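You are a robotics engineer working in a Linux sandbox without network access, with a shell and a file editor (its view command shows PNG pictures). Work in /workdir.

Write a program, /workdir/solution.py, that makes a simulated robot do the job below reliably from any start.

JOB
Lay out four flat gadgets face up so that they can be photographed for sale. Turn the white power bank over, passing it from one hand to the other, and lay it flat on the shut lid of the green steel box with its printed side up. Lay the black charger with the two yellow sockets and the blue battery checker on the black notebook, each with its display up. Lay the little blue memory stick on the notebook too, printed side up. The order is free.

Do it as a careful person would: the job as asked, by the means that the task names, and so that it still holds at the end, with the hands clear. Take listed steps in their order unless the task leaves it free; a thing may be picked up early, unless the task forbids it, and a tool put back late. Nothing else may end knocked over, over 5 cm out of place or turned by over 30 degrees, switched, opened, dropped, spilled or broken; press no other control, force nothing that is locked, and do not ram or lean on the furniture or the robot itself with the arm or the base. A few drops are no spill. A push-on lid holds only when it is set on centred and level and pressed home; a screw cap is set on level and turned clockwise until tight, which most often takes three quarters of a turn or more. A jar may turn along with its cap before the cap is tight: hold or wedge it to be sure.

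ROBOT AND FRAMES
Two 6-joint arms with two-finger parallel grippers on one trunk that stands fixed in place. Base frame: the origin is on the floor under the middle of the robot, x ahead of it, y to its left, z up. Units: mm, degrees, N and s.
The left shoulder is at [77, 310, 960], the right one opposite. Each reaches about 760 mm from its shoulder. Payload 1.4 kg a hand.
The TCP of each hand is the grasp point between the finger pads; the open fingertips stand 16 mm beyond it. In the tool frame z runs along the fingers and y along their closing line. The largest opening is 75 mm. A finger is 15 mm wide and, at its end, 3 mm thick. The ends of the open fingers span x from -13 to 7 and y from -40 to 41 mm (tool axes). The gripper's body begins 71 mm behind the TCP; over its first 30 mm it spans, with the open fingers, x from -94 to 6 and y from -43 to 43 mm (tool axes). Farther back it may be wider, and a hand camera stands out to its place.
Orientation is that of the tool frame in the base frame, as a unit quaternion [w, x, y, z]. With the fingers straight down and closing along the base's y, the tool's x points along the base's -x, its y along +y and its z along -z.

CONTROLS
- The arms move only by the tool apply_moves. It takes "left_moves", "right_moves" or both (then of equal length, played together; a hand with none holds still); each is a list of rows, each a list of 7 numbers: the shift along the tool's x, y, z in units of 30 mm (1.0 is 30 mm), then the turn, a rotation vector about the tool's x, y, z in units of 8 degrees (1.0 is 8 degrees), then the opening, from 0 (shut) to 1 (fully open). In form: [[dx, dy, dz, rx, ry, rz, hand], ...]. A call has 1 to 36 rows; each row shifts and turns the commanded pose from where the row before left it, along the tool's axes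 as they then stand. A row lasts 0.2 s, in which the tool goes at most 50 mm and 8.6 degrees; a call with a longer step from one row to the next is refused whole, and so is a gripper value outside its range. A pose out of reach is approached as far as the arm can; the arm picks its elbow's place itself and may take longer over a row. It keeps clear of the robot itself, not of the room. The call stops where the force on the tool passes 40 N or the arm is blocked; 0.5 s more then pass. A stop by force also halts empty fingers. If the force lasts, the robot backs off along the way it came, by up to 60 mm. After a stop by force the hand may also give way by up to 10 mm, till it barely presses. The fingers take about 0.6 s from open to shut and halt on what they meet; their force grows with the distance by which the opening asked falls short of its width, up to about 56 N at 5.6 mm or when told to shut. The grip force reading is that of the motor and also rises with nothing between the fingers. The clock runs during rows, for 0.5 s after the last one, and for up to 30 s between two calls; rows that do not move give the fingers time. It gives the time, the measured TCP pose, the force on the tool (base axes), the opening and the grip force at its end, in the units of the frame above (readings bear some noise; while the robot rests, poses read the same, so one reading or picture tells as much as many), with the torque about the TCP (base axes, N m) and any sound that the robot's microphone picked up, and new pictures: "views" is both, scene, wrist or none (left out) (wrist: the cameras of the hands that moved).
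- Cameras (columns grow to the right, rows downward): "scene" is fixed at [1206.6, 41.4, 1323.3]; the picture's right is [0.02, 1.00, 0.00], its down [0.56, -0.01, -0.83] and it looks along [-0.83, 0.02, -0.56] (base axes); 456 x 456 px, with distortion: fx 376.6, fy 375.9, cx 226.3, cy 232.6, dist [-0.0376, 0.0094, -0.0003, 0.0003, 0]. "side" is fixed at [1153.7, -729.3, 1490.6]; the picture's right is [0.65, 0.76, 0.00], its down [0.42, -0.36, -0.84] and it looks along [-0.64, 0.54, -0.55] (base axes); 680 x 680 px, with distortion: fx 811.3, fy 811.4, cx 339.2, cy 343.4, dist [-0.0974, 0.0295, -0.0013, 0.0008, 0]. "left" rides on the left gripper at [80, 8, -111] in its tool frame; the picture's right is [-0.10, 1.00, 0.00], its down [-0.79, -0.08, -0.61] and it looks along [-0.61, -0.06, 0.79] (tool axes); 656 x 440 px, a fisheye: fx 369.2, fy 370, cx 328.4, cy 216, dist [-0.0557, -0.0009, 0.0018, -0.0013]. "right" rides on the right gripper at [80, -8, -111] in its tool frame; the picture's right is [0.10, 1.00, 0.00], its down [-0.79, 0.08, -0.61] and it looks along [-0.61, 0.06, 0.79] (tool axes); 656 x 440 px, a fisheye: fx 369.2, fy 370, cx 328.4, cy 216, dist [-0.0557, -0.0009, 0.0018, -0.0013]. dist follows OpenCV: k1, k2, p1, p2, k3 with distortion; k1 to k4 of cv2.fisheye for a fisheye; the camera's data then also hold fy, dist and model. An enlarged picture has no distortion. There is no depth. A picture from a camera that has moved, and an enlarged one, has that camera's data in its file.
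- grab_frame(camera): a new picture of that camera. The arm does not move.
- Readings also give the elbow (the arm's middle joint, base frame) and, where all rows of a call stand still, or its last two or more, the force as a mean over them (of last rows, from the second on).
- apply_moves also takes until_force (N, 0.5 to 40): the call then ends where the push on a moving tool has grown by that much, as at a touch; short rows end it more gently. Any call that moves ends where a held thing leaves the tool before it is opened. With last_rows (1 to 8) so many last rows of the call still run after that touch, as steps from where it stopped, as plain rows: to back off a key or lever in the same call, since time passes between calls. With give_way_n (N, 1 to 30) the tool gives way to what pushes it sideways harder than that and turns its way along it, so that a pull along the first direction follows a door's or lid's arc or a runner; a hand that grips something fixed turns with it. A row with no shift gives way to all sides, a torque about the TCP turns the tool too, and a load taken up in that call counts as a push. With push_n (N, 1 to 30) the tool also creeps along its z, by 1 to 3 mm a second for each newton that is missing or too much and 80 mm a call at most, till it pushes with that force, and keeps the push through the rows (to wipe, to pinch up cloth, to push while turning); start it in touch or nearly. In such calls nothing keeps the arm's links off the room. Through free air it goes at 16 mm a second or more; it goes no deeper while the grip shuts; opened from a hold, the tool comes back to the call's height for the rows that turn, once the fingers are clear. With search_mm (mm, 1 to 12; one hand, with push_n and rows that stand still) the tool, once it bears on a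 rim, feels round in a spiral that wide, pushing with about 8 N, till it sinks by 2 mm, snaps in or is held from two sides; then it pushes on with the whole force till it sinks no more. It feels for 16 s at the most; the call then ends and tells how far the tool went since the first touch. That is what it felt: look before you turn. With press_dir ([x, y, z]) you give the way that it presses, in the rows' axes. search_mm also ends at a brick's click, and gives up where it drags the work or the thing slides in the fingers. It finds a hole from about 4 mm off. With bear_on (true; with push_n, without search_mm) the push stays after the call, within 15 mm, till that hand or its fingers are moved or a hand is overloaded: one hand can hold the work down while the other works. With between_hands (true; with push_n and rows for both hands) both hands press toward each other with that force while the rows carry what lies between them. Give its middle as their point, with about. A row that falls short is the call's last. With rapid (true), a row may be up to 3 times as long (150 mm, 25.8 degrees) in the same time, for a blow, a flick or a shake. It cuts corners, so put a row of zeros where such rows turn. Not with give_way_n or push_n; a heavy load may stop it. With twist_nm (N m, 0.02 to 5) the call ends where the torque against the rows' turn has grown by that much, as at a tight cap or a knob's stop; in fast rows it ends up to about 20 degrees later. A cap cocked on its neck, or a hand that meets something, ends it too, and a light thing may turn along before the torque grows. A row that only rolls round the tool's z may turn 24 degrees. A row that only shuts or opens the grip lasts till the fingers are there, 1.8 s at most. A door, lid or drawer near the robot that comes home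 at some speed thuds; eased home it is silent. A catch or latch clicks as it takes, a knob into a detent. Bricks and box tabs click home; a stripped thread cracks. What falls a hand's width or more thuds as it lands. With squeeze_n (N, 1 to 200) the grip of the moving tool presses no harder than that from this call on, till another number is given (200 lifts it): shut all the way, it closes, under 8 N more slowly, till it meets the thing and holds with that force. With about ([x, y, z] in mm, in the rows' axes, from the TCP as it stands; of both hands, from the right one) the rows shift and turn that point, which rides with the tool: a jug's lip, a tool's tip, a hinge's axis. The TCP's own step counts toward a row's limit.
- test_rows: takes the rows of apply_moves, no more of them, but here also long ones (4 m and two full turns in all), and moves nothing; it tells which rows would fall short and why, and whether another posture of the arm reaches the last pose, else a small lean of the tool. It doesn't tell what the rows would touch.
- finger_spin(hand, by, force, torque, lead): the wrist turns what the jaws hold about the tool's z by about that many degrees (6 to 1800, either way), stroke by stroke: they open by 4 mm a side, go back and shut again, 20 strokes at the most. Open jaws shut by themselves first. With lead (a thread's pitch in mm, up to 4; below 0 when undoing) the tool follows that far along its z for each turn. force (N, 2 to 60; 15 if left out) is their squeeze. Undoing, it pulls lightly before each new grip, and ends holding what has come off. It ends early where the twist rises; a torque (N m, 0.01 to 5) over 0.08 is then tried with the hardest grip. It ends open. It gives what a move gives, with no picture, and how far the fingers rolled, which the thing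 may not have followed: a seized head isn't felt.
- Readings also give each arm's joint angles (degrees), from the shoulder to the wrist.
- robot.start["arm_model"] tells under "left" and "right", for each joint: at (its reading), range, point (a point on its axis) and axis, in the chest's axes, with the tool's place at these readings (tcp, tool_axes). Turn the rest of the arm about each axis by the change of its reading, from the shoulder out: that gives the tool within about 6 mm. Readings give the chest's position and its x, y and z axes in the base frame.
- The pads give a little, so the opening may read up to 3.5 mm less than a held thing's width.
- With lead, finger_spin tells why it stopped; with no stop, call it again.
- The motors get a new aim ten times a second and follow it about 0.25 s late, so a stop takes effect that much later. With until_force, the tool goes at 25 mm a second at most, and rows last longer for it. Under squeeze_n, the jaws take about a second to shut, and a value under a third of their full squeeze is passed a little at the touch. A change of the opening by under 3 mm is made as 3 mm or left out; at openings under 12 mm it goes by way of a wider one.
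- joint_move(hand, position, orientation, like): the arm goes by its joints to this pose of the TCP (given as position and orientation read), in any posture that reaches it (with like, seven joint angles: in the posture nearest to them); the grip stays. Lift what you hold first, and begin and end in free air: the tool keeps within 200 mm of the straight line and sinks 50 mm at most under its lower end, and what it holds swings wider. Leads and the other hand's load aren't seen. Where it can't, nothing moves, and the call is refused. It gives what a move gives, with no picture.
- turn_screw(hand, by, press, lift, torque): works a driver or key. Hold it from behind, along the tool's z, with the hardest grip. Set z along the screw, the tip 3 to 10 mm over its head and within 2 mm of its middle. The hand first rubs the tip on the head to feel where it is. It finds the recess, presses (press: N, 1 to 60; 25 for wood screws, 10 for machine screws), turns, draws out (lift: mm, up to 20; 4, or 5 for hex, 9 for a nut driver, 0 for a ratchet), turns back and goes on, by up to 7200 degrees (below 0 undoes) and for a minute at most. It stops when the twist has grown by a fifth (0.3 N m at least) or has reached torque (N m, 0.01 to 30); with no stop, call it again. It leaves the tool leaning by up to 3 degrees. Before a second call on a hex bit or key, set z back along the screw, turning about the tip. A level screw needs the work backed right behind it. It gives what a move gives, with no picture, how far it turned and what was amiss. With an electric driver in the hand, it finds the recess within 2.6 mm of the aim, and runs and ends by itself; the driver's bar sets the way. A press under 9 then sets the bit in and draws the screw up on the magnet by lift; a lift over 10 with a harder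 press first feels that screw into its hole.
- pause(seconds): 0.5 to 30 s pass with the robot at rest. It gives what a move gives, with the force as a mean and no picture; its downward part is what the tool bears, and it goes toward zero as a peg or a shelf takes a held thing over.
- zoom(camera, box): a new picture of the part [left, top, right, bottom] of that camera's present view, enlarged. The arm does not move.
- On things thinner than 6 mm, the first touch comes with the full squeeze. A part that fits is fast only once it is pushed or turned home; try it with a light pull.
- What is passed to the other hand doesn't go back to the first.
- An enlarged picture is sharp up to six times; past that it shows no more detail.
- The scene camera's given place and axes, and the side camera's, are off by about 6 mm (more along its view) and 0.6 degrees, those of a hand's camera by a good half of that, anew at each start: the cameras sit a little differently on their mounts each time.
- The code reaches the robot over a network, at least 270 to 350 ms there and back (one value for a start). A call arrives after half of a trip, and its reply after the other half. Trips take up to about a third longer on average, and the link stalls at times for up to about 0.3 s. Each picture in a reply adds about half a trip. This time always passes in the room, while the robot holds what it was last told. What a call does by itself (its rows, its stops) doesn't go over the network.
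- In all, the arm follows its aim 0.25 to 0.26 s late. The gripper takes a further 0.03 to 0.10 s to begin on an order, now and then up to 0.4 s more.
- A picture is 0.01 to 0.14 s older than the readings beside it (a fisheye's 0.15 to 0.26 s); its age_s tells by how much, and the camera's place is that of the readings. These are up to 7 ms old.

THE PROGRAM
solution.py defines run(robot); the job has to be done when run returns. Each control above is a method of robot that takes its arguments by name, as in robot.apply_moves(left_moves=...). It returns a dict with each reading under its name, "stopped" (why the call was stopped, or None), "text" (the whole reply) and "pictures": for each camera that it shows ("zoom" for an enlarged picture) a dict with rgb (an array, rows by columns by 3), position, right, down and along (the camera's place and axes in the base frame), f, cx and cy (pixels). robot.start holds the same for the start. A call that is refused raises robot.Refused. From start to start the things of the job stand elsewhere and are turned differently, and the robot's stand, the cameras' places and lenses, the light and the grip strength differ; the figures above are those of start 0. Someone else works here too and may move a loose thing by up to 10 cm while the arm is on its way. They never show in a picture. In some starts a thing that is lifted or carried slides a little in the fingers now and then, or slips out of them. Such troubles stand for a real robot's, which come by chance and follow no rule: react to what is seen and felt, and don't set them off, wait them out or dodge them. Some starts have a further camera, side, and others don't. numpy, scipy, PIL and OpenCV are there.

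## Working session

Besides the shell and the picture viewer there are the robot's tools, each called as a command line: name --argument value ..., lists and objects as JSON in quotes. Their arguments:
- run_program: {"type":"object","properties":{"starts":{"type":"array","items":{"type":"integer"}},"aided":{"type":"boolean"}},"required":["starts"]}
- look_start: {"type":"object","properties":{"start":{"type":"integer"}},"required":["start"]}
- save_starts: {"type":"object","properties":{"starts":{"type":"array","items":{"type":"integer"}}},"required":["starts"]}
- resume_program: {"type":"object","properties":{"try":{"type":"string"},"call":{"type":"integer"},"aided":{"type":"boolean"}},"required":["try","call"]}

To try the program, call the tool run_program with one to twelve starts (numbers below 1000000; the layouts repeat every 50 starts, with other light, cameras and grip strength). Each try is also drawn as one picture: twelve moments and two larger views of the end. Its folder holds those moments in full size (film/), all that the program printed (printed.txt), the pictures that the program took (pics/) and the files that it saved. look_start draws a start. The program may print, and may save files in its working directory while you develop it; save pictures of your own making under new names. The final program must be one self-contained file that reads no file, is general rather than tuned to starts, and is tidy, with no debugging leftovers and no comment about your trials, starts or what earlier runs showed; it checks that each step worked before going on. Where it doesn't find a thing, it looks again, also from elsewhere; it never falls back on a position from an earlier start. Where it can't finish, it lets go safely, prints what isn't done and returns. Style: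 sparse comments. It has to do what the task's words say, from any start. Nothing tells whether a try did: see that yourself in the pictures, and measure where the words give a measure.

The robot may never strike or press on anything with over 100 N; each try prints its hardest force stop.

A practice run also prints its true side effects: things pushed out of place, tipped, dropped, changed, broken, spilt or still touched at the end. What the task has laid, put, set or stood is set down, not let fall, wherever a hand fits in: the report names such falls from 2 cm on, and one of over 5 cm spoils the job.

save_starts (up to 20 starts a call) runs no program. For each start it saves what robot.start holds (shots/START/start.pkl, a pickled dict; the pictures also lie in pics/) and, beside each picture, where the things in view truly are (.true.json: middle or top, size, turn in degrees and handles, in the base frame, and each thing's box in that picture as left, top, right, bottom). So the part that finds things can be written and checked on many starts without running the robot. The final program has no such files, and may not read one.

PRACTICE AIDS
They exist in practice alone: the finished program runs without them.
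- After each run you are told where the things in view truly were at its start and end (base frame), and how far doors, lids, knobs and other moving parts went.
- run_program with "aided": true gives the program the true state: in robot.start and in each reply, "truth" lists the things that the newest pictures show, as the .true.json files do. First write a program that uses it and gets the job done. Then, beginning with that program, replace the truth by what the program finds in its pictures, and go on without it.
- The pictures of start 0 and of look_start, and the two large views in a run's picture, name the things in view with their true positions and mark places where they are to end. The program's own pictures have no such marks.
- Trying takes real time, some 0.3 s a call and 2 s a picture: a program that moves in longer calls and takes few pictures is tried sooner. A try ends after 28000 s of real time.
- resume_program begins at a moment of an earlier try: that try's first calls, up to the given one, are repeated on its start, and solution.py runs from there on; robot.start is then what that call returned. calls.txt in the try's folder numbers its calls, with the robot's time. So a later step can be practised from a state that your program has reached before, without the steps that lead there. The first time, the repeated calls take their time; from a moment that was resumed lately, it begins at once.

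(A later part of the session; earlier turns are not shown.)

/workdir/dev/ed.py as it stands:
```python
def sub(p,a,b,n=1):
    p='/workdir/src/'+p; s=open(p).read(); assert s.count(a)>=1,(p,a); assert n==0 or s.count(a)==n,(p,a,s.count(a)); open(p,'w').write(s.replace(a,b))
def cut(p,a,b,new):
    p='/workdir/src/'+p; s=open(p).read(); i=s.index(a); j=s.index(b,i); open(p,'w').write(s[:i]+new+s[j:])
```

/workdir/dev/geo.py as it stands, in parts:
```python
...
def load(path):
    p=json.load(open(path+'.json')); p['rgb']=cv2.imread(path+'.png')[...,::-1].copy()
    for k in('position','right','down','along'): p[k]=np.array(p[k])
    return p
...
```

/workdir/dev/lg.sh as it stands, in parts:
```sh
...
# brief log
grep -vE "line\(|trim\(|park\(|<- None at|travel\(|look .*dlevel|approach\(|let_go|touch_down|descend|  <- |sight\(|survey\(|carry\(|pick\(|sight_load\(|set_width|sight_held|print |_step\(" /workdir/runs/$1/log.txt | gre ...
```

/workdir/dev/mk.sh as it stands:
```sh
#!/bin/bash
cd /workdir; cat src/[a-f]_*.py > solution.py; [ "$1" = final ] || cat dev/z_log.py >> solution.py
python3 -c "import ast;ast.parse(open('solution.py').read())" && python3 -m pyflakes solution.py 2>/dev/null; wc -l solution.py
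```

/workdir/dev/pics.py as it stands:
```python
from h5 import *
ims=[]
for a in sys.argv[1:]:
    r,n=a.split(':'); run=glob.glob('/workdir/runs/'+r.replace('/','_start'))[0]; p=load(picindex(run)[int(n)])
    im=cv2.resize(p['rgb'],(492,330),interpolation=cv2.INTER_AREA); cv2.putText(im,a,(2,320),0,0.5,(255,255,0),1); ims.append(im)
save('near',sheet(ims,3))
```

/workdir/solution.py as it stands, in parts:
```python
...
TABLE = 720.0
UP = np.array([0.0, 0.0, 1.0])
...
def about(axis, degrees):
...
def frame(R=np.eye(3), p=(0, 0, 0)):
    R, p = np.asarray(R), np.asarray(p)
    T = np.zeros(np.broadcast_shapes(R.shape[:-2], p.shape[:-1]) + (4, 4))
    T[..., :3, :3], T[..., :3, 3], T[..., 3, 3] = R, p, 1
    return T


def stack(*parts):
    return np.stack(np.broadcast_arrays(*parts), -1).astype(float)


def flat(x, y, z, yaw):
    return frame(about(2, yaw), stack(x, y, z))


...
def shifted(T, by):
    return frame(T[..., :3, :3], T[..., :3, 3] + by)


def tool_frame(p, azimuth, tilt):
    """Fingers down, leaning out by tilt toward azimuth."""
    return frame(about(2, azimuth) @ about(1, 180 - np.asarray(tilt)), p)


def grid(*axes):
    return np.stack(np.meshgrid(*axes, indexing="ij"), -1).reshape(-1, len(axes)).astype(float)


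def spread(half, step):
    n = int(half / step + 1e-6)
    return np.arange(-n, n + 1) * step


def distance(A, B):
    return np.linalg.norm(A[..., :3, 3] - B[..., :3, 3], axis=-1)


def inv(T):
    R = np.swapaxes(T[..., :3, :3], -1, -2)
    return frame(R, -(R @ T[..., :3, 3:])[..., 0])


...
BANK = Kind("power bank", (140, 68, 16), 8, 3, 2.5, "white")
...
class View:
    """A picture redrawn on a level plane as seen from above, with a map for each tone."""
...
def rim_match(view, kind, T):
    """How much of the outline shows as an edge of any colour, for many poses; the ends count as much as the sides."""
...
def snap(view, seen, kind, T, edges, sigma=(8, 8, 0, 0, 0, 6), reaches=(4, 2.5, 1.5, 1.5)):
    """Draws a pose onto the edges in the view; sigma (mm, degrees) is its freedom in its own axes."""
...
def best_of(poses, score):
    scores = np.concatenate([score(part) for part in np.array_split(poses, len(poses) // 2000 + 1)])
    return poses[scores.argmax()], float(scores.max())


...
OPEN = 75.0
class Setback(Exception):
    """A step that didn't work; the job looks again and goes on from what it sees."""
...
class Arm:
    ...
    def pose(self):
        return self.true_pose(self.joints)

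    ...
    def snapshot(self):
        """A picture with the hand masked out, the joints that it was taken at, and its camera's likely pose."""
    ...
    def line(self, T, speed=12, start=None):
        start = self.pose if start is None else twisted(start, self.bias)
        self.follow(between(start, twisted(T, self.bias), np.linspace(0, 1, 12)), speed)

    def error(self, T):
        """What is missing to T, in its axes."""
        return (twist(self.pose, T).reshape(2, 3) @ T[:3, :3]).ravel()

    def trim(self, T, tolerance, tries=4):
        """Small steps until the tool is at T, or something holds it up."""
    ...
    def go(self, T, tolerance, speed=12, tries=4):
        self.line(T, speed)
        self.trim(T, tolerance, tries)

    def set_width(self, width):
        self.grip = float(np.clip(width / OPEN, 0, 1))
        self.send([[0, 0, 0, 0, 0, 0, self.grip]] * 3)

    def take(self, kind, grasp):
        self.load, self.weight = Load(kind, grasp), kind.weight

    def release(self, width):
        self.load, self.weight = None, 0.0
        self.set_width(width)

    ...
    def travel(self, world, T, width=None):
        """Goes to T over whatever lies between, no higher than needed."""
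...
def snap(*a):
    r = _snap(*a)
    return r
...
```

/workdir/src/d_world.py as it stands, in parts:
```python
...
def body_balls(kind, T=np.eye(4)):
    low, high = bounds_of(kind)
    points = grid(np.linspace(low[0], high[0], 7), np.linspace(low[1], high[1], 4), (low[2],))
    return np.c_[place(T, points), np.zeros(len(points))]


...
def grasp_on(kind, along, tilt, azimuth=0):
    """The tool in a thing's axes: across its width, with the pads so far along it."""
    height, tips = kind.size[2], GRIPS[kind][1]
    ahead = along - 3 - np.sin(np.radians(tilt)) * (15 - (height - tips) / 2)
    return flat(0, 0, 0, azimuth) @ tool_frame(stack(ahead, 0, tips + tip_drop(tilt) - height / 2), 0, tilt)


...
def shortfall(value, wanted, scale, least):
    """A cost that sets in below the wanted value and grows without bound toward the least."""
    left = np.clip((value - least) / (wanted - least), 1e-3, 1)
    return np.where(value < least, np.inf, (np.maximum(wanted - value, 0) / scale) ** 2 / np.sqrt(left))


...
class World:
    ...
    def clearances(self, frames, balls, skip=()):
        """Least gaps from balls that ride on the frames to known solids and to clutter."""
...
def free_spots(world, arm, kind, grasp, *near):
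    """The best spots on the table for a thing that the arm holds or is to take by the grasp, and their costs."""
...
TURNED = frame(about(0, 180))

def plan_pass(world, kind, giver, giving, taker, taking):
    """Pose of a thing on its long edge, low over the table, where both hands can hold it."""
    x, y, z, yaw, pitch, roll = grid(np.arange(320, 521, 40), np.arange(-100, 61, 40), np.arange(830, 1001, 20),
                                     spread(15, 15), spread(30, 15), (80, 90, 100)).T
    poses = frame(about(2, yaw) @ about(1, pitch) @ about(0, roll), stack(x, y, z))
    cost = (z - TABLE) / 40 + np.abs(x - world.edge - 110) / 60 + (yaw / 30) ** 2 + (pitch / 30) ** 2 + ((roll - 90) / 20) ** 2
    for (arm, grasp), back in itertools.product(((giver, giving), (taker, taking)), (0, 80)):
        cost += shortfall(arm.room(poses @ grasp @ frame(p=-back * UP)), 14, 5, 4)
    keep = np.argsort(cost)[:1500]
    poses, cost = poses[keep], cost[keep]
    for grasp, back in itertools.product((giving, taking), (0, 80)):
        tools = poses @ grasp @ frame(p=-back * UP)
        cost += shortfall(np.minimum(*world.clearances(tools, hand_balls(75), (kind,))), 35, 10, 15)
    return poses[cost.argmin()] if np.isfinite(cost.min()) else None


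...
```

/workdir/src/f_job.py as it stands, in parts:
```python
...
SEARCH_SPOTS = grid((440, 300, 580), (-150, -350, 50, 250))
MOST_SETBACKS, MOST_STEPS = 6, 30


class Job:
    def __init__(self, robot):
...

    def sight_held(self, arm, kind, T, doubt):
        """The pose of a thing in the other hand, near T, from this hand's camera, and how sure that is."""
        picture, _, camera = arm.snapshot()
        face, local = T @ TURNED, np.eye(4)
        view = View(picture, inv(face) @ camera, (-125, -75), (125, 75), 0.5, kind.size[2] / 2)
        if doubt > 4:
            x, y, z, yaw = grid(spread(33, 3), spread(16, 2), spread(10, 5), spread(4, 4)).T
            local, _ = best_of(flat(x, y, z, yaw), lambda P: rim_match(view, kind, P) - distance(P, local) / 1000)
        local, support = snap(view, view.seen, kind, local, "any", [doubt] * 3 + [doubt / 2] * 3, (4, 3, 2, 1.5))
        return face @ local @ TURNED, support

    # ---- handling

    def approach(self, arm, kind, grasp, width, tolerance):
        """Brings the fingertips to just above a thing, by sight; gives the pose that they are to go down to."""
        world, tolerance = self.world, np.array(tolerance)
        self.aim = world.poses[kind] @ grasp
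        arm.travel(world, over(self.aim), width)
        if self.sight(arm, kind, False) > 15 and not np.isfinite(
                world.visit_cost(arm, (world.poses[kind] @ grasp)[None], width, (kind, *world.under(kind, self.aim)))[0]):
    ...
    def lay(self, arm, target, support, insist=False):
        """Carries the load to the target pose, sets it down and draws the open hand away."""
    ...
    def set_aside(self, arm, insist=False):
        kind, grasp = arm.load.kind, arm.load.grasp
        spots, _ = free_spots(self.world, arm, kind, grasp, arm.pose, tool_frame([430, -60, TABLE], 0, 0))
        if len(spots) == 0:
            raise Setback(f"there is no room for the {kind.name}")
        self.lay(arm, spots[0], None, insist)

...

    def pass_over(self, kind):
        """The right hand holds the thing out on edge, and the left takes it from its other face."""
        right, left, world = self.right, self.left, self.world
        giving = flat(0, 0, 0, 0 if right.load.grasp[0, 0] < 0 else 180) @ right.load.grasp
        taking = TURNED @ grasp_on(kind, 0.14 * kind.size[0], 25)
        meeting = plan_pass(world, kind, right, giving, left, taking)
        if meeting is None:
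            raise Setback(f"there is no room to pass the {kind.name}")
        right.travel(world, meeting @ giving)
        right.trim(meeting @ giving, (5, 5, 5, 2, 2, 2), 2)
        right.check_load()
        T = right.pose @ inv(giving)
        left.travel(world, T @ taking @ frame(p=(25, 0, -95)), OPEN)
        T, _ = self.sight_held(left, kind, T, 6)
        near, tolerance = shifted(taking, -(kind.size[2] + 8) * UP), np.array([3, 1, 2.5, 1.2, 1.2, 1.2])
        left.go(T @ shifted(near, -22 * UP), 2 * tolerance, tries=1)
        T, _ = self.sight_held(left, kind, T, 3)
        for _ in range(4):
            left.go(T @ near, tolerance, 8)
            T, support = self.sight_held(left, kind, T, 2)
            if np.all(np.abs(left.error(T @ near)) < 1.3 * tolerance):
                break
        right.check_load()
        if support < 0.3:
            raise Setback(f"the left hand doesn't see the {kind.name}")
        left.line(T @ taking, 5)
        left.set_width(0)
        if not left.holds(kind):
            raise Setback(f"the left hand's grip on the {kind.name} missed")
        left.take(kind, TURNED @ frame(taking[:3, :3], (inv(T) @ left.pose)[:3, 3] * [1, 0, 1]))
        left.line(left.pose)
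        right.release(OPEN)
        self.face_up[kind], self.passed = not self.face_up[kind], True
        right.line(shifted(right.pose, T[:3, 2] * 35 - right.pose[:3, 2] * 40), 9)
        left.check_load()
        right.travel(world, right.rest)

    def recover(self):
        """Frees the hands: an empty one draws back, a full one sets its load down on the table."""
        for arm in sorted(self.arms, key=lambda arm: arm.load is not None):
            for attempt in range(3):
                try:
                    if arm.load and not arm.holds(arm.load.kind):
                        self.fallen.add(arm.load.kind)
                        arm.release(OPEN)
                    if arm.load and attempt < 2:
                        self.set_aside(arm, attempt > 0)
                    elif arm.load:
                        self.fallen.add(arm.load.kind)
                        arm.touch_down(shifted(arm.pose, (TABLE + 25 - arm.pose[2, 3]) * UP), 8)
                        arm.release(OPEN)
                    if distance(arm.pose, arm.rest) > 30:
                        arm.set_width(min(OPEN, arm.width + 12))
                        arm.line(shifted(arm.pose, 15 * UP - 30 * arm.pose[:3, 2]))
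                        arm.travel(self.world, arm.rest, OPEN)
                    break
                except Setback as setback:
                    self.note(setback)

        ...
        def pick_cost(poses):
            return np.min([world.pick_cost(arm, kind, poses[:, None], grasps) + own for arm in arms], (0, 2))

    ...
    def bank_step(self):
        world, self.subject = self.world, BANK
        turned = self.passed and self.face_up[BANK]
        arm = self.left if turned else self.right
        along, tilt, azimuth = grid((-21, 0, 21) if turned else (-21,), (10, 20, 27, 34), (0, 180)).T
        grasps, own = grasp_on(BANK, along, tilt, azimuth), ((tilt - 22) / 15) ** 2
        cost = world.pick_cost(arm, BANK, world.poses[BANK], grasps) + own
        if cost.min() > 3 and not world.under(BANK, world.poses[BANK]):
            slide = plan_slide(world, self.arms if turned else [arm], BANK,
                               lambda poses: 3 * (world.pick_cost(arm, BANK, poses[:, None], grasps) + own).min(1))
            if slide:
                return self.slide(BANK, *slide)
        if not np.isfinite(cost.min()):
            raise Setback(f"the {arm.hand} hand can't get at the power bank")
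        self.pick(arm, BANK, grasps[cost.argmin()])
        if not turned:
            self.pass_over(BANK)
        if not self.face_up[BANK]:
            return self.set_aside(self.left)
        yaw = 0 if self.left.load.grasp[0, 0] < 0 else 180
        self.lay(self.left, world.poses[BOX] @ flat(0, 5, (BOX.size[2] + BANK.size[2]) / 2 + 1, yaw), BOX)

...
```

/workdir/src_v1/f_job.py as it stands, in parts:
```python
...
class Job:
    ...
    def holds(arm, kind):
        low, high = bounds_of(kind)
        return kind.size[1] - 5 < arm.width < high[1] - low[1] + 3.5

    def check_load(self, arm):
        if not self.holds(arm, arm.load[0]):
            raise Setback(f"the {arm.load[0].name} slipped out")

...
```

```bash
cd /workdir && cat > /tmp/e4.py <<'EOF'
import sys; sys.path.insert(0,'/workdir/dev')
from ed import *
cut('d_world.py','def plan_pass(','    for (arm, grasp), back in','''def plan_pass(world, kind, giver, giving, taker, taking):
    """Pose of a thing, low over the table, where both hands can hold it: on edge between them, or level under them."""
    on_edge = giving[2, 2] * taking[2, 2] < 0
    x, y, z, yaw, pitch, roll = grid(np.arange(320, 521, 40), np.arange(-140, 61, 40), np.arange(770, 1001, 20),
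                                     spread(15, 15), spread(30, 15), spread(10, 10)).T
    poses = frame(about(2, yaw) @ about(1, pitch) @ about(0, roll) @ about(0 if on_edge else 2, 90), stack(x, y, z))
    cost = (z - TABLE) / 40 + np.abs(x - world.edge - 110) / 60 + (yaw / 30) ** 2 + (pitch / 30) ** 2 + (roll / 20) ** 2
''')
sub('d_world.py','''    for grasp, back in itertools.product((giving, taking), (0, 80)):
''','''    cost += shortfall(np.minimum(*world.clearances(poses, body_balls(kind), (kind,))), 35, 10, 15)
    for grasp, back in itertools.product((giving, taking), (0, 80)):
''')
cut('f_job.py','    def sight_held(','    # ---- handling','''    def sight_held(self, arm, kind, T, doubt):
        """The pose of a thing in the other hand, near T, from this hand's camera above it, and how sure that is."""
        picture, _, camera = arm.snapshot()
        view, local = View(picture, inv(T) @ camera, (-125, -75), (125, 75), 0.5, kind.size[2] / 2), np.eye(4)
        if doubt > 4:
            x, y, z, yaw = grid(spread(33, 3), spread(16, 2), spread(10, 5), spread(4, 4)).T
            local, _ = best_of(flat(x, y, z, yaw), lambda P: rim_match(view, kind, P) - distance(P, local) / 1000)
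        local, support = snap(view, view.seen, kind, local, "any", [doubt] * 3 + [doubt / 2] * 3, (4, 3, 2, 1.5))
        return T @ local, support

''')
cut('f_job.py','    def pass_over(','    def recover(','''    def pass_over(self, kind):
        """The right hand holds the thing out, and the left takes it from its printed side."""
        right, left, world = self.right, self.left, self.world
        giving = flat(0, 0, 0, 0 if right.load.grasp[0, 0] < 0 else 180) @ right.load.grasp
        if self.face_up[kind]:
            taking = grasp_on(kind, -END_GRIP, 30, 180)
        else:
            giving, taking = TURNED @ giving, grasp_on(kind, MIDDLE_GRIP, 25)
        meeting = plan_pass(world, kind, right, giving, left, taking)
        if meeting is None:
            raise Setback(f"there is no room to pass the {kind.name}")
        right.travel(world, meeting @ giving)
        right.trim(meeting @ giving, (5, 5, 5, 2, 2, 2), 2)
        right.check_load()
        T = right.pose @ inv(giving)
        left.travel(world, T @ taking @ frame(p=(25, 0, -95)), OPEN)
        T, _ = self.sight_held(left, kind, T, 6)
        near, tolerance = shifted(taking, (kind.size[2] + 8) * UP), np.array([3, 1, 2.5, 1.2, 1.2, 1.2])
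        left.go(T @ shifted(near, 22 * UP), 2 * tolerance, tries=1)
        T, _ = self.sight_held(left, kind, T, 3)
        for _ in range(4):
            left.go(T @ near, tolerance, 8)
            T, support = self.sight_held(left, kind, T, 2)
            if np.all(np.abs(left.error(T @ near)) < 1.3 * tolerance):
                break
        right.check_load()
        if support < 0.3:
            raise Setback(f"the left hand doesn't see the {kind.name}")
        left.line(T @ taking, 5)
        left.set_width(0)
        if not left.holds(kind):
            raise Setback(f"the left hand's grip on the {kind.name} missed")
        left.take(kind, frame(taking[:3, :3], (inv(T) @ left.pose)[:3, 3] * [1, 0, 1]))
        left.line(left.pose)
        right.release(OPEN)
        self.face_up[kind] = self.passed = True
        right.line(shifted(right.pose, -35 * np.sign(giving[2, 2]) * T[:3, 2] - 40 * right.pose[:3, 2]), 9)
        left.check_load()
        right.travel(world, right.rest)

''')
sub('d_world.py','giver, giving, taker, taking):\n    """Pose','giver, giving, taker, taking):\n    """Pose')
sub('d_world.py','''@ about(0 if on_edge else 2, 90), stack''','''@ lie, stack''')
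sub('d_world.py','''    on_edge = giving[2, 2] * taking[2, 2] < 0
''','''    lie = about(0, -90) if giving[2, 2] > 0 else about(2, 90)
''')
cut('f_job.py','''        along, tilt, azimuth = grid((-21, 0, 21) if turned''','''        cost = world.pick_cost(arm, BANK''','''        if turned:
            along, tilts = spread(MIDDLE_GRIP, MIDDLE_GRIP), (10, 20, 27, 34)
        elif self.face_up[BANK]:
            along, tilts = (-END_GRIP,), (30, 35, 40)
        else:
            along, tilts = (-MIDDLE_GRIP,), (10, 20, 27, 34)
        along, tilt, azimuth = grid(along, tilts, (0, 180)).T
        grasps, own = grasp_on(BANK, along, tilt, azimuth), ((tilt - np.mean(tilts)) / 15) ** 2
''')
sub('f_job.py','''        if not self.face_up[BANK]:
            return self.set_aside(self.left)
''','')
sub('f_job.py','MOST_SETBACKS, MOST_STEPS = 6, 30\n','''MOST_SETBACKS, MOST_STEPS = 6, 30
# How far from the power bank's middle two hands hold it: from opposite faces, or both from the same one.
MIDDLE_GRIP, END_GRIP = 20.5, 47
''')
EOF
python3 /tmp/e4.py && cat > dev/z_level.py <<'EOF'

# DEV scenario: bank first; after the first pass it is set aside face up and counts as not passed
_po = Job.pass_over
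def _p(s, kind):
    first = not s.face_up[kind]
    _po(s, kind)
    if first:
        s.lay(s.left, free_spots(s.world, s.left, kind, s.left.load.grasp, s.left.pose, tool_frame([400, -60, TABLE], 0, 0))[0][0], None)
        s.passed = False
        raise Setback("dev: set aside")
Job.pass_over = _p
EOF
dev/mk.sh && cat dev/z_level.py >> solution.py
```

```text
1825 solution.py
```

run_program --starts '[150,152,154,157]'

```text
start 150: the program ran to its end; ended at 302 s after 192 calls; force stops 0; side effects: none; picture: runs/016_start150/film.png
truly, at the start (base frame, mm): power bank middle [479.0, 92.0, 728.0], turned 87.0 degrees; battery box lid middle [469.0, 248.0, 792.0], turned to -0.0 degrees (shut 0.0, open 105.0); black dual charger middle [397.0, -281.0, 736.0], turned 29.0 degrees; notebook middle [583.0, -80.0, 726.0], turned -98.0 degrees; blue battery checker middle [376.0, 11.0, 729.0], turned 127.0 degrees; usb stick middle [508.0, -292.0, 724.0], turned -22.0 degrees; battery box catch middle [470.0, 167.0, 799.0], turned to 0.0 degrees (shut 0.0, open 90.0); dual charger current roller middle [424.0, -250.0, 751.0], turned to -0.0 degrees (shut 0.0, open 360.0); dual charger power inlet middle [400.0, -246.0, 734.0], slid to -0.0 (shut 0.0, open 0.0); battery checker socket middle [396.0, 26.0, 729.0], slid to -0.0 (shut 0.0, open 0.0); dual charger start key middle [433.0, -268.0, 753.0], slid to -0.0 (shut 0.0, open 2.0); dual charger store key middle [438.0, -276.0, 753.0], slid to -0.0 (shut 0.0, open 2.0); green steel battery box middle [470.0, 244.0, 757.0], turned 0.0 degrees; dual charger left socket middle [399.0, -314.0, 734.0], slid to -0.0 (shut 0.0, open 0.0); dual charger right socket middle [423.0, -300.0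, 734.0], slid to -0.0 (shut 0.0, open 0.0); orange flight battery middle [651.0, 148.0, 733.0], turned 1.0 degrees
truly, at the end (base frame, mm): power bank middle [468.0, 255.0, 801.0], turned -90.0 degrees; battery box lid middle [469.0, 248.0, 792.0], turned to -0.0 degrees (shut 0.0, open 105.0); black dual charger middle [614.0, -112.0, 749.0], turned -8.0 degrees; notebook middle [583.0, -80.0, 726.0], turned -98.0 degrees; blue battery checker middle [517.0, -55.0, 742.0], turned 82.0 degrees; usb stick middle [518.0, -126.0, 737.0], turned -9.0 degrees; battery box catch middle [470.0, 167.0, 799.0], turned to 0.0 degrees (shut 0.0, open 90.0); green steel battery box middle [470.0, 244.0, 757.0], turned 0.0 degrees; kitchen scale tare button middle [344.0, -605.0, 739.0], slid to -0.0 (shut 0.0, open 2.0); kitchen scale middle [430.0, -550.0, 729.0], turned -90.0 degrees
truly, parts that move: battery box lid turns from 0 (shut) to 105 (open) degrees: -0 at the start, -0 to -0 on the way, -0 at the end; battery box catch turns from 0 (shut) to 90 (open) degrees: 0 at the start, 0 to 0 on the way, 0 at the end; dual charger current roller turns from 0 (shut) to 360 (open) degrees: -0 at the start, -0 to -0 on the way, -0 at the end; dual charger power inlet slides from 0 (shut) to 0 (open) mm: -0 at the start, -0 to -0 on the way, -0 at the end; battery checker socket slides from 0 (shut) to 0 (open) mm: -0 at the start, -0 to 0.3 on the way, -0 at the end; dual charger start key slides from 0 (shut) to 2 (open) mm: -0 at the start, -0 to -0 on the way, -0 at the end; dual charger store key slides from 0 (shut) to 2 (open) mm: -0 at the start, -0 to -0 on the way, -0 at the end; dual charger left socket slides from 0 (shut) to 0 (open) mm: -0 at the start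, -0 to 0.3 on the way, -0 at the end
Setback: dev: set aside
Done: all four things lie in their places.
calls 192 t 297

start 152: the program ran to its end; ended at 420 s after 272 calls; force stops 0; side effects: none; picture: runs/016_start152/film.png
truly, at the start (base frame, mm): power bank middle [379.0, 92.0, 728.0], turned 87.0 degrees; battery box lid middle [369.0, 248.0, 792.0], turned to -0.0 degrees (shut 0.0, open 105.0); black dual charger middle [305.0, -196.0, 736.0], turned 160.0 degrees; notebook middle [591.0, -62.0, 726.0], turned -1.0 degrees; blue battery checker middle [263.0, -33.0, 729.0], turned -123.0 degrees; usb stick middle [372.0, -377.0, 724.0], turned 150.0 degrees; battery box catch middle [370.0, 167.0, 799.0], turned to 0.0 degrees (shut 0.0, open 90.0); green steel battery box middle [370.0, 244.0, 757.0], turned 0.0 degrees; dual charger start key middle [271.0, -178.0, 753.0], slid to -0.0 (shut 0.0, open 2.0); dual charger store key middle [275.0, -169.0, 753.0], slid to -0.0 (shut 0.0, open 2.0); dual charger current roller middle [264.0, -196.0, 751.0], turned to -0.0 degrees (shut 0.0, open 360.0); dual charger right socket middle [302.0, -164.0, 734.0], slid to -0.0 (shut 0.0, open 0.0); battery checker socket middle [243.0, -19.0, 729.0], slid to -0.0 (shut 0.0, open 0.0); dual charger left socket middle [329.0, -173.0, 734.0], slid to -0.0 (shut 0.0, open 0.0); orange flight battery middle [551.0, 148.0, 733.0], turned 1.0 degrees; purple flight battery middle [551.0, 82.0, 733.0], turned -4.0 degrees
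truly, at the end (base frame, mm): power bank middle [360.0, 301.0, 801.0], turned 101.0 degrees; battery box lid middle [361.0, 295.0, 792.0], turned to -0.0 degrees (shut 0.0, open 105.0); black dual charger middle [569.0, -99.0, 749.0], turned 89.0 degrees; notebook middle [591.0, -62.0, 726.0], turned -1.0 degrees; blue battery checker middle [613.0, 0.0, 742.0], turned -1.0 degrees; usb stick middle [549.0, -2.0, 737.0], turned 89.0 degrees; battery box catch middle [378.0, 216.0, 799.0], turned to 0.0 degrees (shut 0.0, open 90.0); green steel battery box middle [363.0, 291.0, 757.0], turned 11.0 degrees; kitchen scale middle [330.0, -550.0, 729.0], turned -90.0 degrees; kitchen scale tare button middle [244.0, -605.0, 739.0], slid to -0.0 (shut 0.0, open 2.0); blue flight battery middle [551.0, 278.0, 733.0], turned 3.0 degrees; green flight battery middle [551.0, 212.0, 733.0], turned -2.0 degrees; sponge middle [535.0, 400.0, 736.0]; steel parts dish middle [555.0, -285.0, 741.0], turned -90.0 degrees; orange flight battery middle [551.0, 148.0, 733.0], turned 1.0 degrees; mug middle [535.0, 510.0, 767.0], turned 30.0 degrees
truly, parts that move: battery box lid turns from 0 (shut) to 105 (open) degrees: -0 at the start, -0 to -0 on the way, -0 at the end; battery box catch turns from 0 (shut) to 90 (open) degrees: 0 at the start, 0 to 0 on the way, 0 at the end; dual charger start key slides from 0 (shut) to 2 (open) mm: -0 at the start, -0 to -0 on the way, -0 at the end; dual charger store key slides from 0 (shut) to 2 (open) mm: -0 at the start, -0 to -0 on the way, -0 at the end; dual charger current roller turns from 0 (shut) to 360 (open) degrees: -0 at the start, -0 to -0 on the way, -0 at the end; dual charger right socket slides from 0 (shut) to 0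 (open) mm: -0 at the start, -0 to 0.3 on the way, -0 at the end; battery checker socket slides from 0 (shut) to 0 (open) mm: -0 at the start, -0 to 0.3 on the way, -0 at the end; dual charger left socket slides from 0 (shut) to 0 (open) mm: -0 at the start, -0 to 0.3 on the way, -0 at the end
Setback: the memory stick isn't where it was
Setback: dev: set aside
Setback: the left arm was stopped: stopped in row 22 (left hand): the held thing left the tool; the commanded pose is now the measured one
Setback: the power bank isn't where it was
Done: all four things lie in their places.
calls 272 t 416

start 154: the program ran to its end; ended at 335 s after 215 calls; force stops 0; side effects: none; picture: runs/016_start154/film.png
truly, at the start (base frame, mm): power bank middle [429.0, 92.0, 728.0], turned 87.0 degrees; battery box lid middle [419.0, 248.0, 792.0], turned to -0.0 degrees (shut 0.0, open 105.0); black dual charger middle [318.0, -269.0, 736.0], turned 61.0 degrees; notebook middle [587.0, -102.0, 726.0], turned 82.0 degrees; blue battery checker middle [309.0, -1.0, 729.0], turned -129.0 degrees; usb stick middle [408.0, -366.0, 724.0], turned -155.0 degrees; battery box catch middle [420.0, 167.0, 799.0], turned to 0.0 degrees (shut 0.0, open 90.0); dual charger start key middle [341.0, -238.0, 753.0], slid to -0.0 (shut 0.0, open 2.0); dual charger current roller middle [324.0, -229.0, 751.0], turned to -0.0 degrees (shut 0.0, open 360.0); dual charger store key middle [349.0, -243.0, 753.0], slid to -0.0 (shut 0.0, open 2.0); dual charger power inlet middle [302.0, -238.0, 734.0], slid to -0.0 (shut 0.0, open 0.0); dual charger right socket middle [350.0, -271.0, 734.0], slid to -0.0 (shut 0.0, open 0.0); battery checker socket middle [290.0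, 15.0, 729.0], slid to -0.0 (shut 0.0, open 0.0); dual charger left socket middle [337.0, -296.0, 734.0], slid to -0.0 (shut 0.0, open 0.0); green steel battery box middle [420.0, 244.0, 757.0], turned 0.0 degrees; purple flight battery middle [601.0, 82.0, 733.0], turned -4.0 degrees
truly, at the end (base frame, mm): power bank middle [415.0, 255.0, 801.0], turned -90.0 degrees; battery box lid middle [419.0, 248.0, 792.0], turned to -0.0 degrees (shut 0.0, open 105.0); black dual charger middle [623.0, -126.0, 749.0], turned -8.0 degrees; notebook middle [587.0, -102.0, 726.0], turned 82.0 degrees; blue battery checker middle [522.0, -108.0, 742.0], turned 82.0 degrees; usb stick middle [541.0, -43.0, 737.0], turned 172.0 degrees; battery box catch middle [420.0, 167.0, 799.0], turned to 0.0 degrees (shut 0.0, open 90.0); green steel battery box middle [420.0, 244.0, 757.0], turned 0.0 degrees; kitchen scale middle [380.0, -550.0, 729.0], turned -90.0 degrees; kitchen scale tare button middle [294.0, -605.0, 739.0], slid to -0.0 (shut 0.0, open 2.0); blue flight battery middle [601.0, 279.0, 733.0], turned 3.0 degrees; battery checker socket middle [547.0, -112.0, 742.0], slid to -0.0 (shut 0.0, open 0.0); sponge middle [585.0, 400.0, 736.0]; green flight battery middle [601.0, 213.0, 733.0], turned -2.0 degrees; steel parts dish middle [605.0, -285.0, 741.0], turned -90.0 degrees
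truly, parts that move: battery box lid turns from 0 (shut) to 105 (open) degrees: -0 at the start, -0 to -0 on the way, -0 at the end; battery box catch turns from 0 (shut) to 90 (open) degrees: 0 at the start, 0 to 0 on the way, 0 at the end; dual charger start key slides from 0 (shut) to 2 (open) mm: -0 at the start, -0 to -0 on the way, -0 at the end; dual charger current roller turns from 0 (shut) to 360 (open) degrees: -0 at the start, -0 to -0 on the way, -0 at the end; dual charger store key slides from 0 (shut) to 2 (open) mm: -0 at the start, -0 to -0 on the way, -0 at the end; dual charger power inlet slides from 0 (shut) to 0 (open) mm: -0 at the start, -0 to -0 on the way, -0 at the end; dual charger right socket slides from 0 (shut) to 0 (open) mm: -0 at the start, -0 to 0.3 on the way, -0 at the end; battery checker socket slides from 0 (shut) to 0 (open) mm: -0 at the start, -0 to 0.3 on the way, -0 at the end
Setback: dev: set aside
Setback: the power bank isn't where it was
Done: all four things lie in their places.
calls 215 t 330

start 157: the program ran to its end; ended at 299 s after 188 calls; force stops 0; side effects: none; picture: runs/016_start157/film.png
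truly, at the start (base frame, mm): power bank middle [430.0, 43.0, 728.0], turned 87.0 degrees; battery box lid middle [419.0, 198.0, 792.0], turned to -0.0 degrees (shut 0.0, open 105.0); black dual charger middle [318.0, -284.0, 736.0], turned -170.0 degrees; notebook middle [579.0, -136.0, 726.0], turned 0.0 degrees; blue battery checker middle [321.0, -12.0, 729.0], turned 57.0 degrees; usb stick middle [454.0, -332.0, 724.0], turned 165.0 degrees; battery box catch middle [420.0, 117.0, 799.0], turned to 0.0 degrees (shut 0.0, open 90.0); battery checker socket middle [342.0, -26.0, 729.0], slid to -0.0 (shut 0.0, open 0.0); green steel battery box middle [420.0, 194.0, 757.0], turned 0.0 degrees; dual charger store key middle [278.0, -276.0, 753.0], slid to -0.0 (shut 0.0, open 2.0); dual charger start key middle [280.0, -285.0, 753.0], slid to -0.0 (shut 0.0, open 2.0); dual charger right socket middle [299.0, -257.0, 734.0], slid to -0.0 (shut 0.0, open 0.0); dual charger current roller middle [283.0, -304.0, 751.0], turned to -0.0 degrees (shut 0.0, open 360.0); dual charger left socket middle [327.0, -253.0, 734.0], slid to -0.0 (shut 0.0, open 0.0); dual charger power inlet middle [304.0, -317.0, 734.0], slid to -0.0 (shut 0.0, open 0.0); purple flight battery middle [601.0, 32.0, 733.0], turned -4.0 degrees
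truly, at the end (base frame, mm): power bank middle [416.0, 206.0, 801.0], turned -90.0 degrees; battery box lid middle [419.0, 198.0, 792.0], turned to -0.0 degrees (shut 0.0, open 105.0); black dual charger middle [557.0, -99.0, 749.0], turned 91.0 degrees; notebook middle [579.0, -136.0, 726.0], turned 0.0 degrees; blue battery checker middle [601.0, -193.0, 742.0], turned 1.0 degrees; usb stick middle [536.0, -199.0, 737.0], turned -89.0 degrees; battery box catch middle [420.0, 117.0, 799.0], turned to 0.0 degrees (shut 0.0, open 90.0); green steel battery box middle [420.0, 194.0, 757.0], turned 0.0 degrees; kitchen scale middle [380.0, -600.0, 729.0], turned -90.0 degrees; kitchen scale tare button middle [294.0, -655.0, 739.0], slid to -0.0 (shut 0.0, open 2.0); sponge middle [585.0, 350.0, 736.0]; mug middle [585.0, 460.0, 767.0], turned 30.0 degrees; dual charger power inlet middle [527.0, -79.0, 747.0], slid to -0.0 (shut 0.0, open 0.0); blue flight battery middle [601.0, 228.0, 733.0], turned 3.0 degrees; battery checker socket middle [601.0, -218.0, 742.0], slid to -0.0 (shut 0.0, open 0.0); dual charger current roller middle [542.0, -61.0, 764.0], turned to -0.0 degrees (shut 0.0, open 360.0)
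truly, parts that move: battery box lid turns from 0 (shut) to 105 (open) degrees: -0 at the start, -0 to -0 on the way, -0 at the end; battery box catch turns from 0 (shut) to 90 (open) degrees: 0 at the start, 0 to 0 on the way, 0 at the end; battery checker socket slides from 0 (shut) to 0 (open) mm: -0 at the start, -0 to 0.3 on the way, -0 at the end; dual charger store key slides from 0 (shut) to 2 (open) mm: -0 at the start, -0 to -0 on the way, -0 at the end; dual charger start key slides from 0 (shut) to 2 (open) mm: -0 at the start, -0 to -0 on the way, -0 at the end; dual charger right socket slides from 0 (shut) to 0 (open) mm: -0 at the start, -0 to 0.3 on the way, -0 at the end; dual charger current roller turns from 0 (shut) to 360 (open) degrees: -0 at the start, -0 to -0 on the way, -0 at the end; dual charger left socket slides from 0 (shut) to 0 (open) mm: -0 at the start, -0 to 0.3 on the way, -0 at the end
Setback: dev: set aside
Done: all four things lie in their places.
calls 188 t 295
```

```bash
cd /workdir && grep -E "box\[" runs/016_start152/log.txt | sed -E 's/^ *([0-9]+) +[0-9.]+ +/\1 /' | sed -E 's/notebook.*bank/bank/; s/checker.*//' ; grep -n "plan_pass" runs/016*/log.txt | sed -E 's/.*start([0-9]+).*-> /\1 /';  sed -n '/dev: set aside/,$p' runs/016_start152/log.txt | grep -vE "trim\(|dlevel|<- None at|park" | sed -E 's/^ *([0-9]+) +[0-9.]+ +/\1 /' | sed -n '/pass_over/,$p' | cut -c1-180 | head -60
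```

```text
12 <- None box[368.3 255.9 756.5 y-0.0] bank[377.9 97.1 728.0 y-2.9] 
29 <- None box[368.3 255.8 756.5 y-0.0] bank[377.9 97.1 728.0 y-2.9] 
56 <- None box[368.3 255.8 756.5 y-0.0] bank[377.9 97.1 728.0 y-2.9] 
80 <- None box[368.3 255.7 756.5 y0.0] bank[377.8 97.1 728.0 y-2.9] 
104 <- None box[368.4 255.8 756.5 y-0.0] bank[377.8 97.1 728.0 y-2.9] 
123 <- None box[368.4 255.8 756.5 y-0.0] bank[359.5 81.8 728.0 y-2.8] 
163 <- None box[368.1 255.7 756.5 y-0.1] bank[402.2 -58.8 728.0 y-59.5] 
211 <- None bank[473.2 219.6 728.0 y12.3] edge 219.0
224 <- None bank[425.6 177.2 728.0 y6.7] edge 219.0
244 <- None bank[405.1 128.1 728.0 y7.1] edge 219.0
272 <- None bank[358.5 306.4 802.0 y11.0] edge 219.0
150 ([ 480. -140.  870.] [-89.4  11.8  11.8]) 
150 [440.0 -100.0 790.0 y90.0] 
152 ([360. -20. 910.] [-87.8  23.5  23.5]) 
152 [320.0 -140.0 770.0 y90.0] 
154 ([ 440. -140.  870.] [-83.3  34.5  11.8]) 
154 [360.0 -140.0 770.0 y90.0] 
157 ([400.  60. 930.] [-89.4  11.8  11.8]) 
157 [400.0 -140.0 770.0 y90.0] 
173 pass_over(power bank)
173 plan_pass(power bank, right, <-55.3 0.0 9.1 az-0.0 t-30.0 r0.0>, left, <53.9 -0.0 9.9 az180.0 t-30.0 r0.0>) -> [320.0 -140.0 770.0 y90.0] 
173 travel(right, <320.0 -195.3 779.1 az90.0 t-30.0 r0.0>)
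174 travel(left, <319.6 -16.1 847.4 az-90.1 t-30.5 r-0.5>, 75.00)
176 held [-8.   0.8  7.   0.7 -3.1 -1.1] 0.70
177 line(left, <320.2 -96.5 834.2 az-91.2 t-27.4 r-1.3>, 12) -> None at <319.3 -95.1 832.3 az-91.2 t-27.6 r-1.4> w75.1 F[-4.9  6.8 -0.1]
178 held [ 4.  -0.8 -0.9 -0.1 -1.8  0.6] 0.87
179 line(left, <320.1 -92.6 813.1 az-90.6 t-25.6 r-1.2>, 8) -> None at <320.7 -93.3 813.2 az-90.7 t-25.8 r-1.2> w75.1 F[-2.7  3.3  0.7]
180 held [ 0.3  0.3 -0.2 -0.2 -0.8  0. ] 0.86
181 line(left, <319.2 -90.6 789.8 az-90.6 t-24.8 r-0.9>, 5) -> None at <320.2 -96.7 800.2 az-90.9 t-26.8 r-0.9> w75.1 F[0.5 1.8 6.1]
182 set_width(left, 0) -> None at <320.8 -97.8 799.0 az-91.3 t-27.1 r-0.4> w65.7 F[-1.1  2.4  4.8]
183 line(left, <320.8 -97.8 799.0 az-91.3 t-27.1 r-0.4>) -> None at <321.4 -98.6 800.2 az-91.4 t-27.3 r-0.3> w65.7 F[0.3 1.2 0.6]
184 set_width(right, 75.00) -> None at <320.7 -200.5 776.7 az90.3 t-28.4 r-0.6> w75.1 F[ 3.2 -1.  -4.2]
185 line(right, <320.9 -222.7 846.8 az90.3 t-28.4 r-0.6>, 9) -> None at <319.9 -223.9 846.3 az90.2 t-28.5 r-0.5> w75.1 F[ 0.1  0.3 -2.7]
185 travel(right, <225.0 -300.0 975.0 az-0.0 t-8.0 r0.0>)
186 lay(left, [368.1 260.7 802.0 y179.9], box)
186 travel(left, <320.6 260.8 849.7 az-0.1 t-30.0 r0.0>)
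187 STOPPED stopped in row 22 (left hand): the held thing left the tool; the commanded pose is now the measured one
187 !! travel: Setback the left arm was stopped: stopped in row 22 (left hand): the held thing left the tool; the commanded pose is now the measured one
187 !! lay: Setback the left arm was stopped: stopped in row 22 (left hand): the held thing left the tool; the commanded pose is now the measured one
187 !! bank_step: Setback the left arm was stopped: stopped in row 22 (left hand): the held thing left the tool; the commanded pose is now the measured one
187 recover()
188 set_width(left, 75.00) -> None at <331.8 259.6 855.6 az-0.1 t-32.7 r-0.5> w74.5 F[ 0.3  0.5 -0.1]
189 set_width(left, 75.00) -> None at <331.8 259.6 855.6 az-0.1 t-32.7 r-0.5> w74.5 F[0.2 0.  1.1]
190 line(left, <315.6 259.8 895.8 az-0.1 t-32.7 r-0.5>) -> None at <314.7 259.9 895.6 az-0.1 t-32.7 r-0.7> w74.5 F[ 0.9  1.5 -2.4]
190 travel(left, <225.0 300.0 975.0 az-0.0 t-8.0 r0.0>, 75.00)
191 survey()
197 settle box [368.1 255.7 756.5 y-0.1] -> ([367.5 262.0 756.5 y9.8], 0.50)
197 settle power bank [402.2 -58.8 728.0 y-59.6] -> ([388.2 -55.0 728.0 y-67.5], 0.00)
197 search((power bank))
197 travel(right, <361.3 -87.6 870.0 az35.2 t-0.0 r0.0>, 75.00)
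199 travel(right, <393.5 -168.4 870.0 az21.5 t-0.0 r0.0>, 75.00)
201 travel(right, <390.4 -343.5 870.0 az-7.5 t-0.0 r0.0>, 75.00)
203 travel(right, <225.0 -300.0 975.0 az-0.0 t-8.0 r0.0>, 75.00)
204 travel(left, <398.2 77.5 870.0 az-33.3 t-0.0 r0.0>, 75.00)
206 travel(left, <390.4 256.5 870.0 az-7.5 t-0.0 r0.0>, 75.00)
208 travel(left, <225.0 300.0 975.0 az-0.0 t-8.0 r0.0>, 75.00)
210 print power bank 0.141
211 print memory stick 0.279
211 <- None notebook[593.7 -58.2 726.5 y88.8] checker[612.2 5.7 742.0 y-1.2] charger[567.7 -95.5 749.5 y89.1] stick[547.4 -4.2 737.5 y89.4] box[359.9 301.1 756.5 y10.7] bank[473.2 
211 bank_step()
211 plan_slide((left, right), power bank) -> (left, <473.2 219.6 752.0 az-75.0 t-0.0 r0.0>, [-150.  -90.    0.]) 
211 slide(power bank, left, <473.2 219.6 752.0 az-75.0 t-0.0 r0.0>, [-150.  -90.    0.])
211 approach(left, power bank, <0.0 0.0 24.0 az-87.3 t-0.0 r0.0>, 34.00, (3, 3, 3, 1.50, 1.50, 1.50))
211 travel(left, <473.2 219.6 812.0 az-75.0 t-0.0 r0.0>, 34.00)
212 sight(left, power bank, False)
213 settle power bank [473.2 219.6 728.0 y12.3] -> ([439.7 223.4 728.0 y22.9], 0.21)
213 !! sight: Setback the power bank isn't where it was
213 !! approach: Setback the power bank isn't where it was
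213 !! slide: Setback the power bank isn't where it was
213 !! bank_step: Setback the power bank isn't where it was
213 recover()
214 set_width(left, 46.60) -> None at <475.4 216.6 813.4 az-75.0 t-0.8 r0.4> w46.6 F[-1.9  0.4  0.5]
215 line(left, <475.1 216.9 858.4 az-75.0 t-0.8 r0.4>) -> None at <475.4 216.3 858.9 az-75.5 t-0.9 r0.3> w46.6 F[ 8.4 -2.1 -1. ]
215 travel(left, <225.0 300.0 975.0 az-0.0 t-8.0 r0.0>, 75.00)
216 survey()
222 settle power bank [473.2 219.6 728.0 y12.3] -> ([476.7 203.3 728.0 y22.4], 0.01)
223 print power bank 0.325
224 print memory stick 0.279
224 <- None notebook[593.6 -58.2 726.5 y88.7] checker[612.2 5.7 742.0 y-1.2] charger[567.7 -95.5 749.5 y89.1] stick[547.4 -4.2 737.5 y89.4] box[359.9 301.1 756.5 y10.6] bank[425.6 
```

View /workdir/runs/016_start152/film.png

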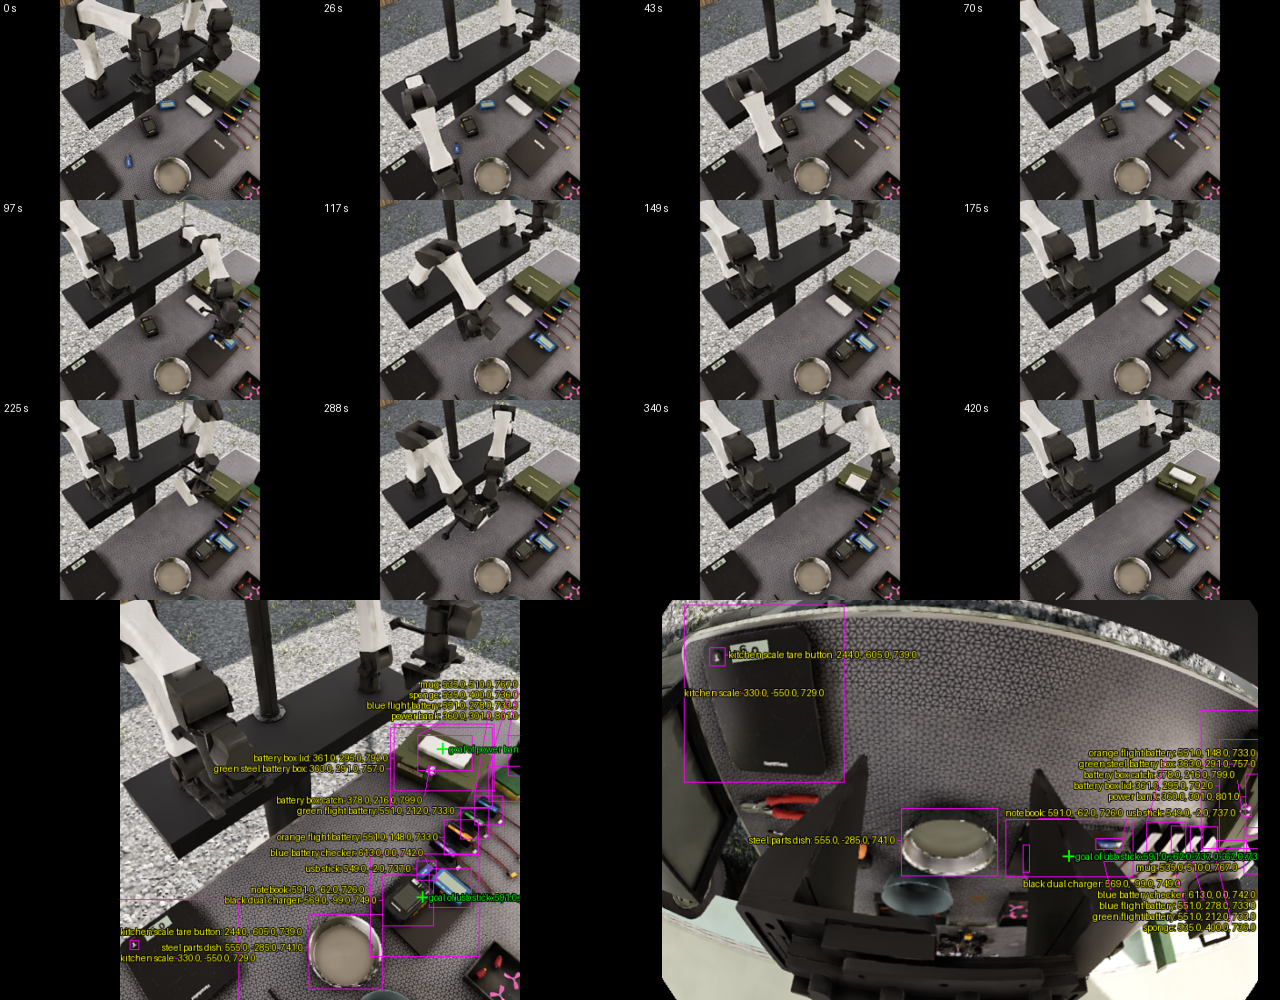

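```bash
cd /workdir && for s in 150 154 157; do sed -n '/dev: set aside/,$p' runs/016_start$s/log.txt | sed -n '/pass_over/,$p' | grep -E "plan_pass|held|, 5\) ->|set_width\(left, 0|SLID|touch_down|<- <" | sed -E 's/^ *([0-9]+) +[0-9.]+ +/\1 /' | cut -c1-150; done; cd dev; python3 pics.py 016/152:176 016/152:180 016/152:206 016/150:170 016/154:196 016/157:171
```

```text
160 plan_pass(power bank, right, <-53.7 0.0 9.9 az-0.0 t-35.0 r0.0>, left, <53.9 -0.0 9.9 az180.0 t-30.0 r0.0>) -> [440.0 -100.0 790.0 y90.0] 
163 held [-5.2  1.2 -3.4 -0.1 -1.5 -0. ] 0.85
165 held [0.4 0.1 0.8 0.1 0.7 0.2] 0.94
167 held [ 0.2 -2.   0.7 -0.2 -0.2  0.3] 0.90
170 held [-0.3 -0.6  0.9  0.1  0.2 -0. ] 0.89
171 line(left, <440.0 -50.7 799.0 az-89.5 t-29.3 r0.1>, 5) -> None at <441.5 -53.4 805.8 az-89.4 t-30.3 r0.6> w75.0 F[ 3.2 -1.9  4. ]
172 set_width(left, 0) -> None at <440.8 -53.4 803.4 az-89.6 t-30.3 r0.5> w67.0 F[-4.2  3.4  2.9]
180 touch_down(left, <422.7 258.2 816.3 az-0.4 t-30.0 r0.0>, 5)
181 <- <422.7 258.2 811.3 az-0.4 t-30.0 r0.0> at <422.1 259.5 818.8 az-0.4 t-30.0 r-0.0> w67.0 F[-4.2 -0.5  9.6]
184 plan_pass(power bank, right, <-53.3 0.0 8.5 az-0.0 t-35.0 r0.0>, left, <53.9 -0.0 9.9 az180.0 t-30.0 r0.0>) -> [360.0 -140.0 770.0 y90.0] 
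187 held [-1.9  1.3 -0.7  0.1  0.2  0.5] 0.96
190 held [-3.1 -0.2  0.8  0.1 -0.5  0. ] 0.94
193 held [-0.6  0.3 -1.   0.1 -0.1  0. ] 0.90
194 line(left, <357.9 -91.5 775.5 az-89.5 t-30.2 r-0.4>, 5) -> None at <357.2 -92.6 776.8 az-89.5 t-30.3 r-0.2> w74.9 F[0.1 1.  2.3]
195 set_width(left, 0) -> None at <357.0 -92.5 776.3 az-89.5 t-30.3 r-0.2> w67.3 F[-0.1  0.6  1.9]
203 touch_down(left, <361.5 258.8 812.7 az-0.1 t-30.0 r0.0>, 5)
204 <- <361.5 258.8 807.7 az-0.1 t-30.0 r0.0> at <360.0 259.3 811.9 az0.2 t-29.6 r0.2> w67.3 F[-3.2  0.2  8.9]
159 plan_pass(power bank, right, <-55.4 0.0 8.9 az-0.0 t-35.0 r0.0>, left, <53.9 -0.0 9.9 az180.0 t-30.0 r0.0>) -> [400.0 -140.0 770.0 y90.0] 
162 held [-0.1  0.7 -1.5  0.2 -0.   0.1] 0.85
164 held [-2.9 -0.3 -0.2  0.  -0.8 -0.1] 0.81
166 held [-1.6  0.6 -0.2 -0.   0.2  0.2] 0.70
167 line(left, <399.9 -91.2 776.9 az-89.5 t-29.4 r-0.4>, 5) -> None at <400.6 -89.7 777.4 az-89.6 t-29.1 r-0.7> w75.0 F[ 0.5 -1.   2.5]
168 set_width(left, 0) -> None at <400.6 -91.6 774.9 az-89.3 t-29.7 r-0.5> w67.6 F[-2.6  3.3  1. ]
176 touch_down(left, <366.2 208.1 809.9 az-0.1 t-30.0 r0.0>, 5)
177 <- <366.2 208.1 804.9 az-0.1 t-30.0 r0.0> at <364.5 208.4 810.6 az-0.1 t-29.9 r-0.2> w67.6 F[-2.2  0.9 11.4]Traceback (most recent call last):
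  File "/workdir/dev/pics.py", line 4, in <module>
    r,n=a.split(':'); run=glob.glob('/workdir/runs/'+r.replace('/','_start'))[0]; p=load(picindex(run)[int(n)])
                                                                                         ~~~~~~~~~~~~~^^^^^^^^
KeyError: 196
```

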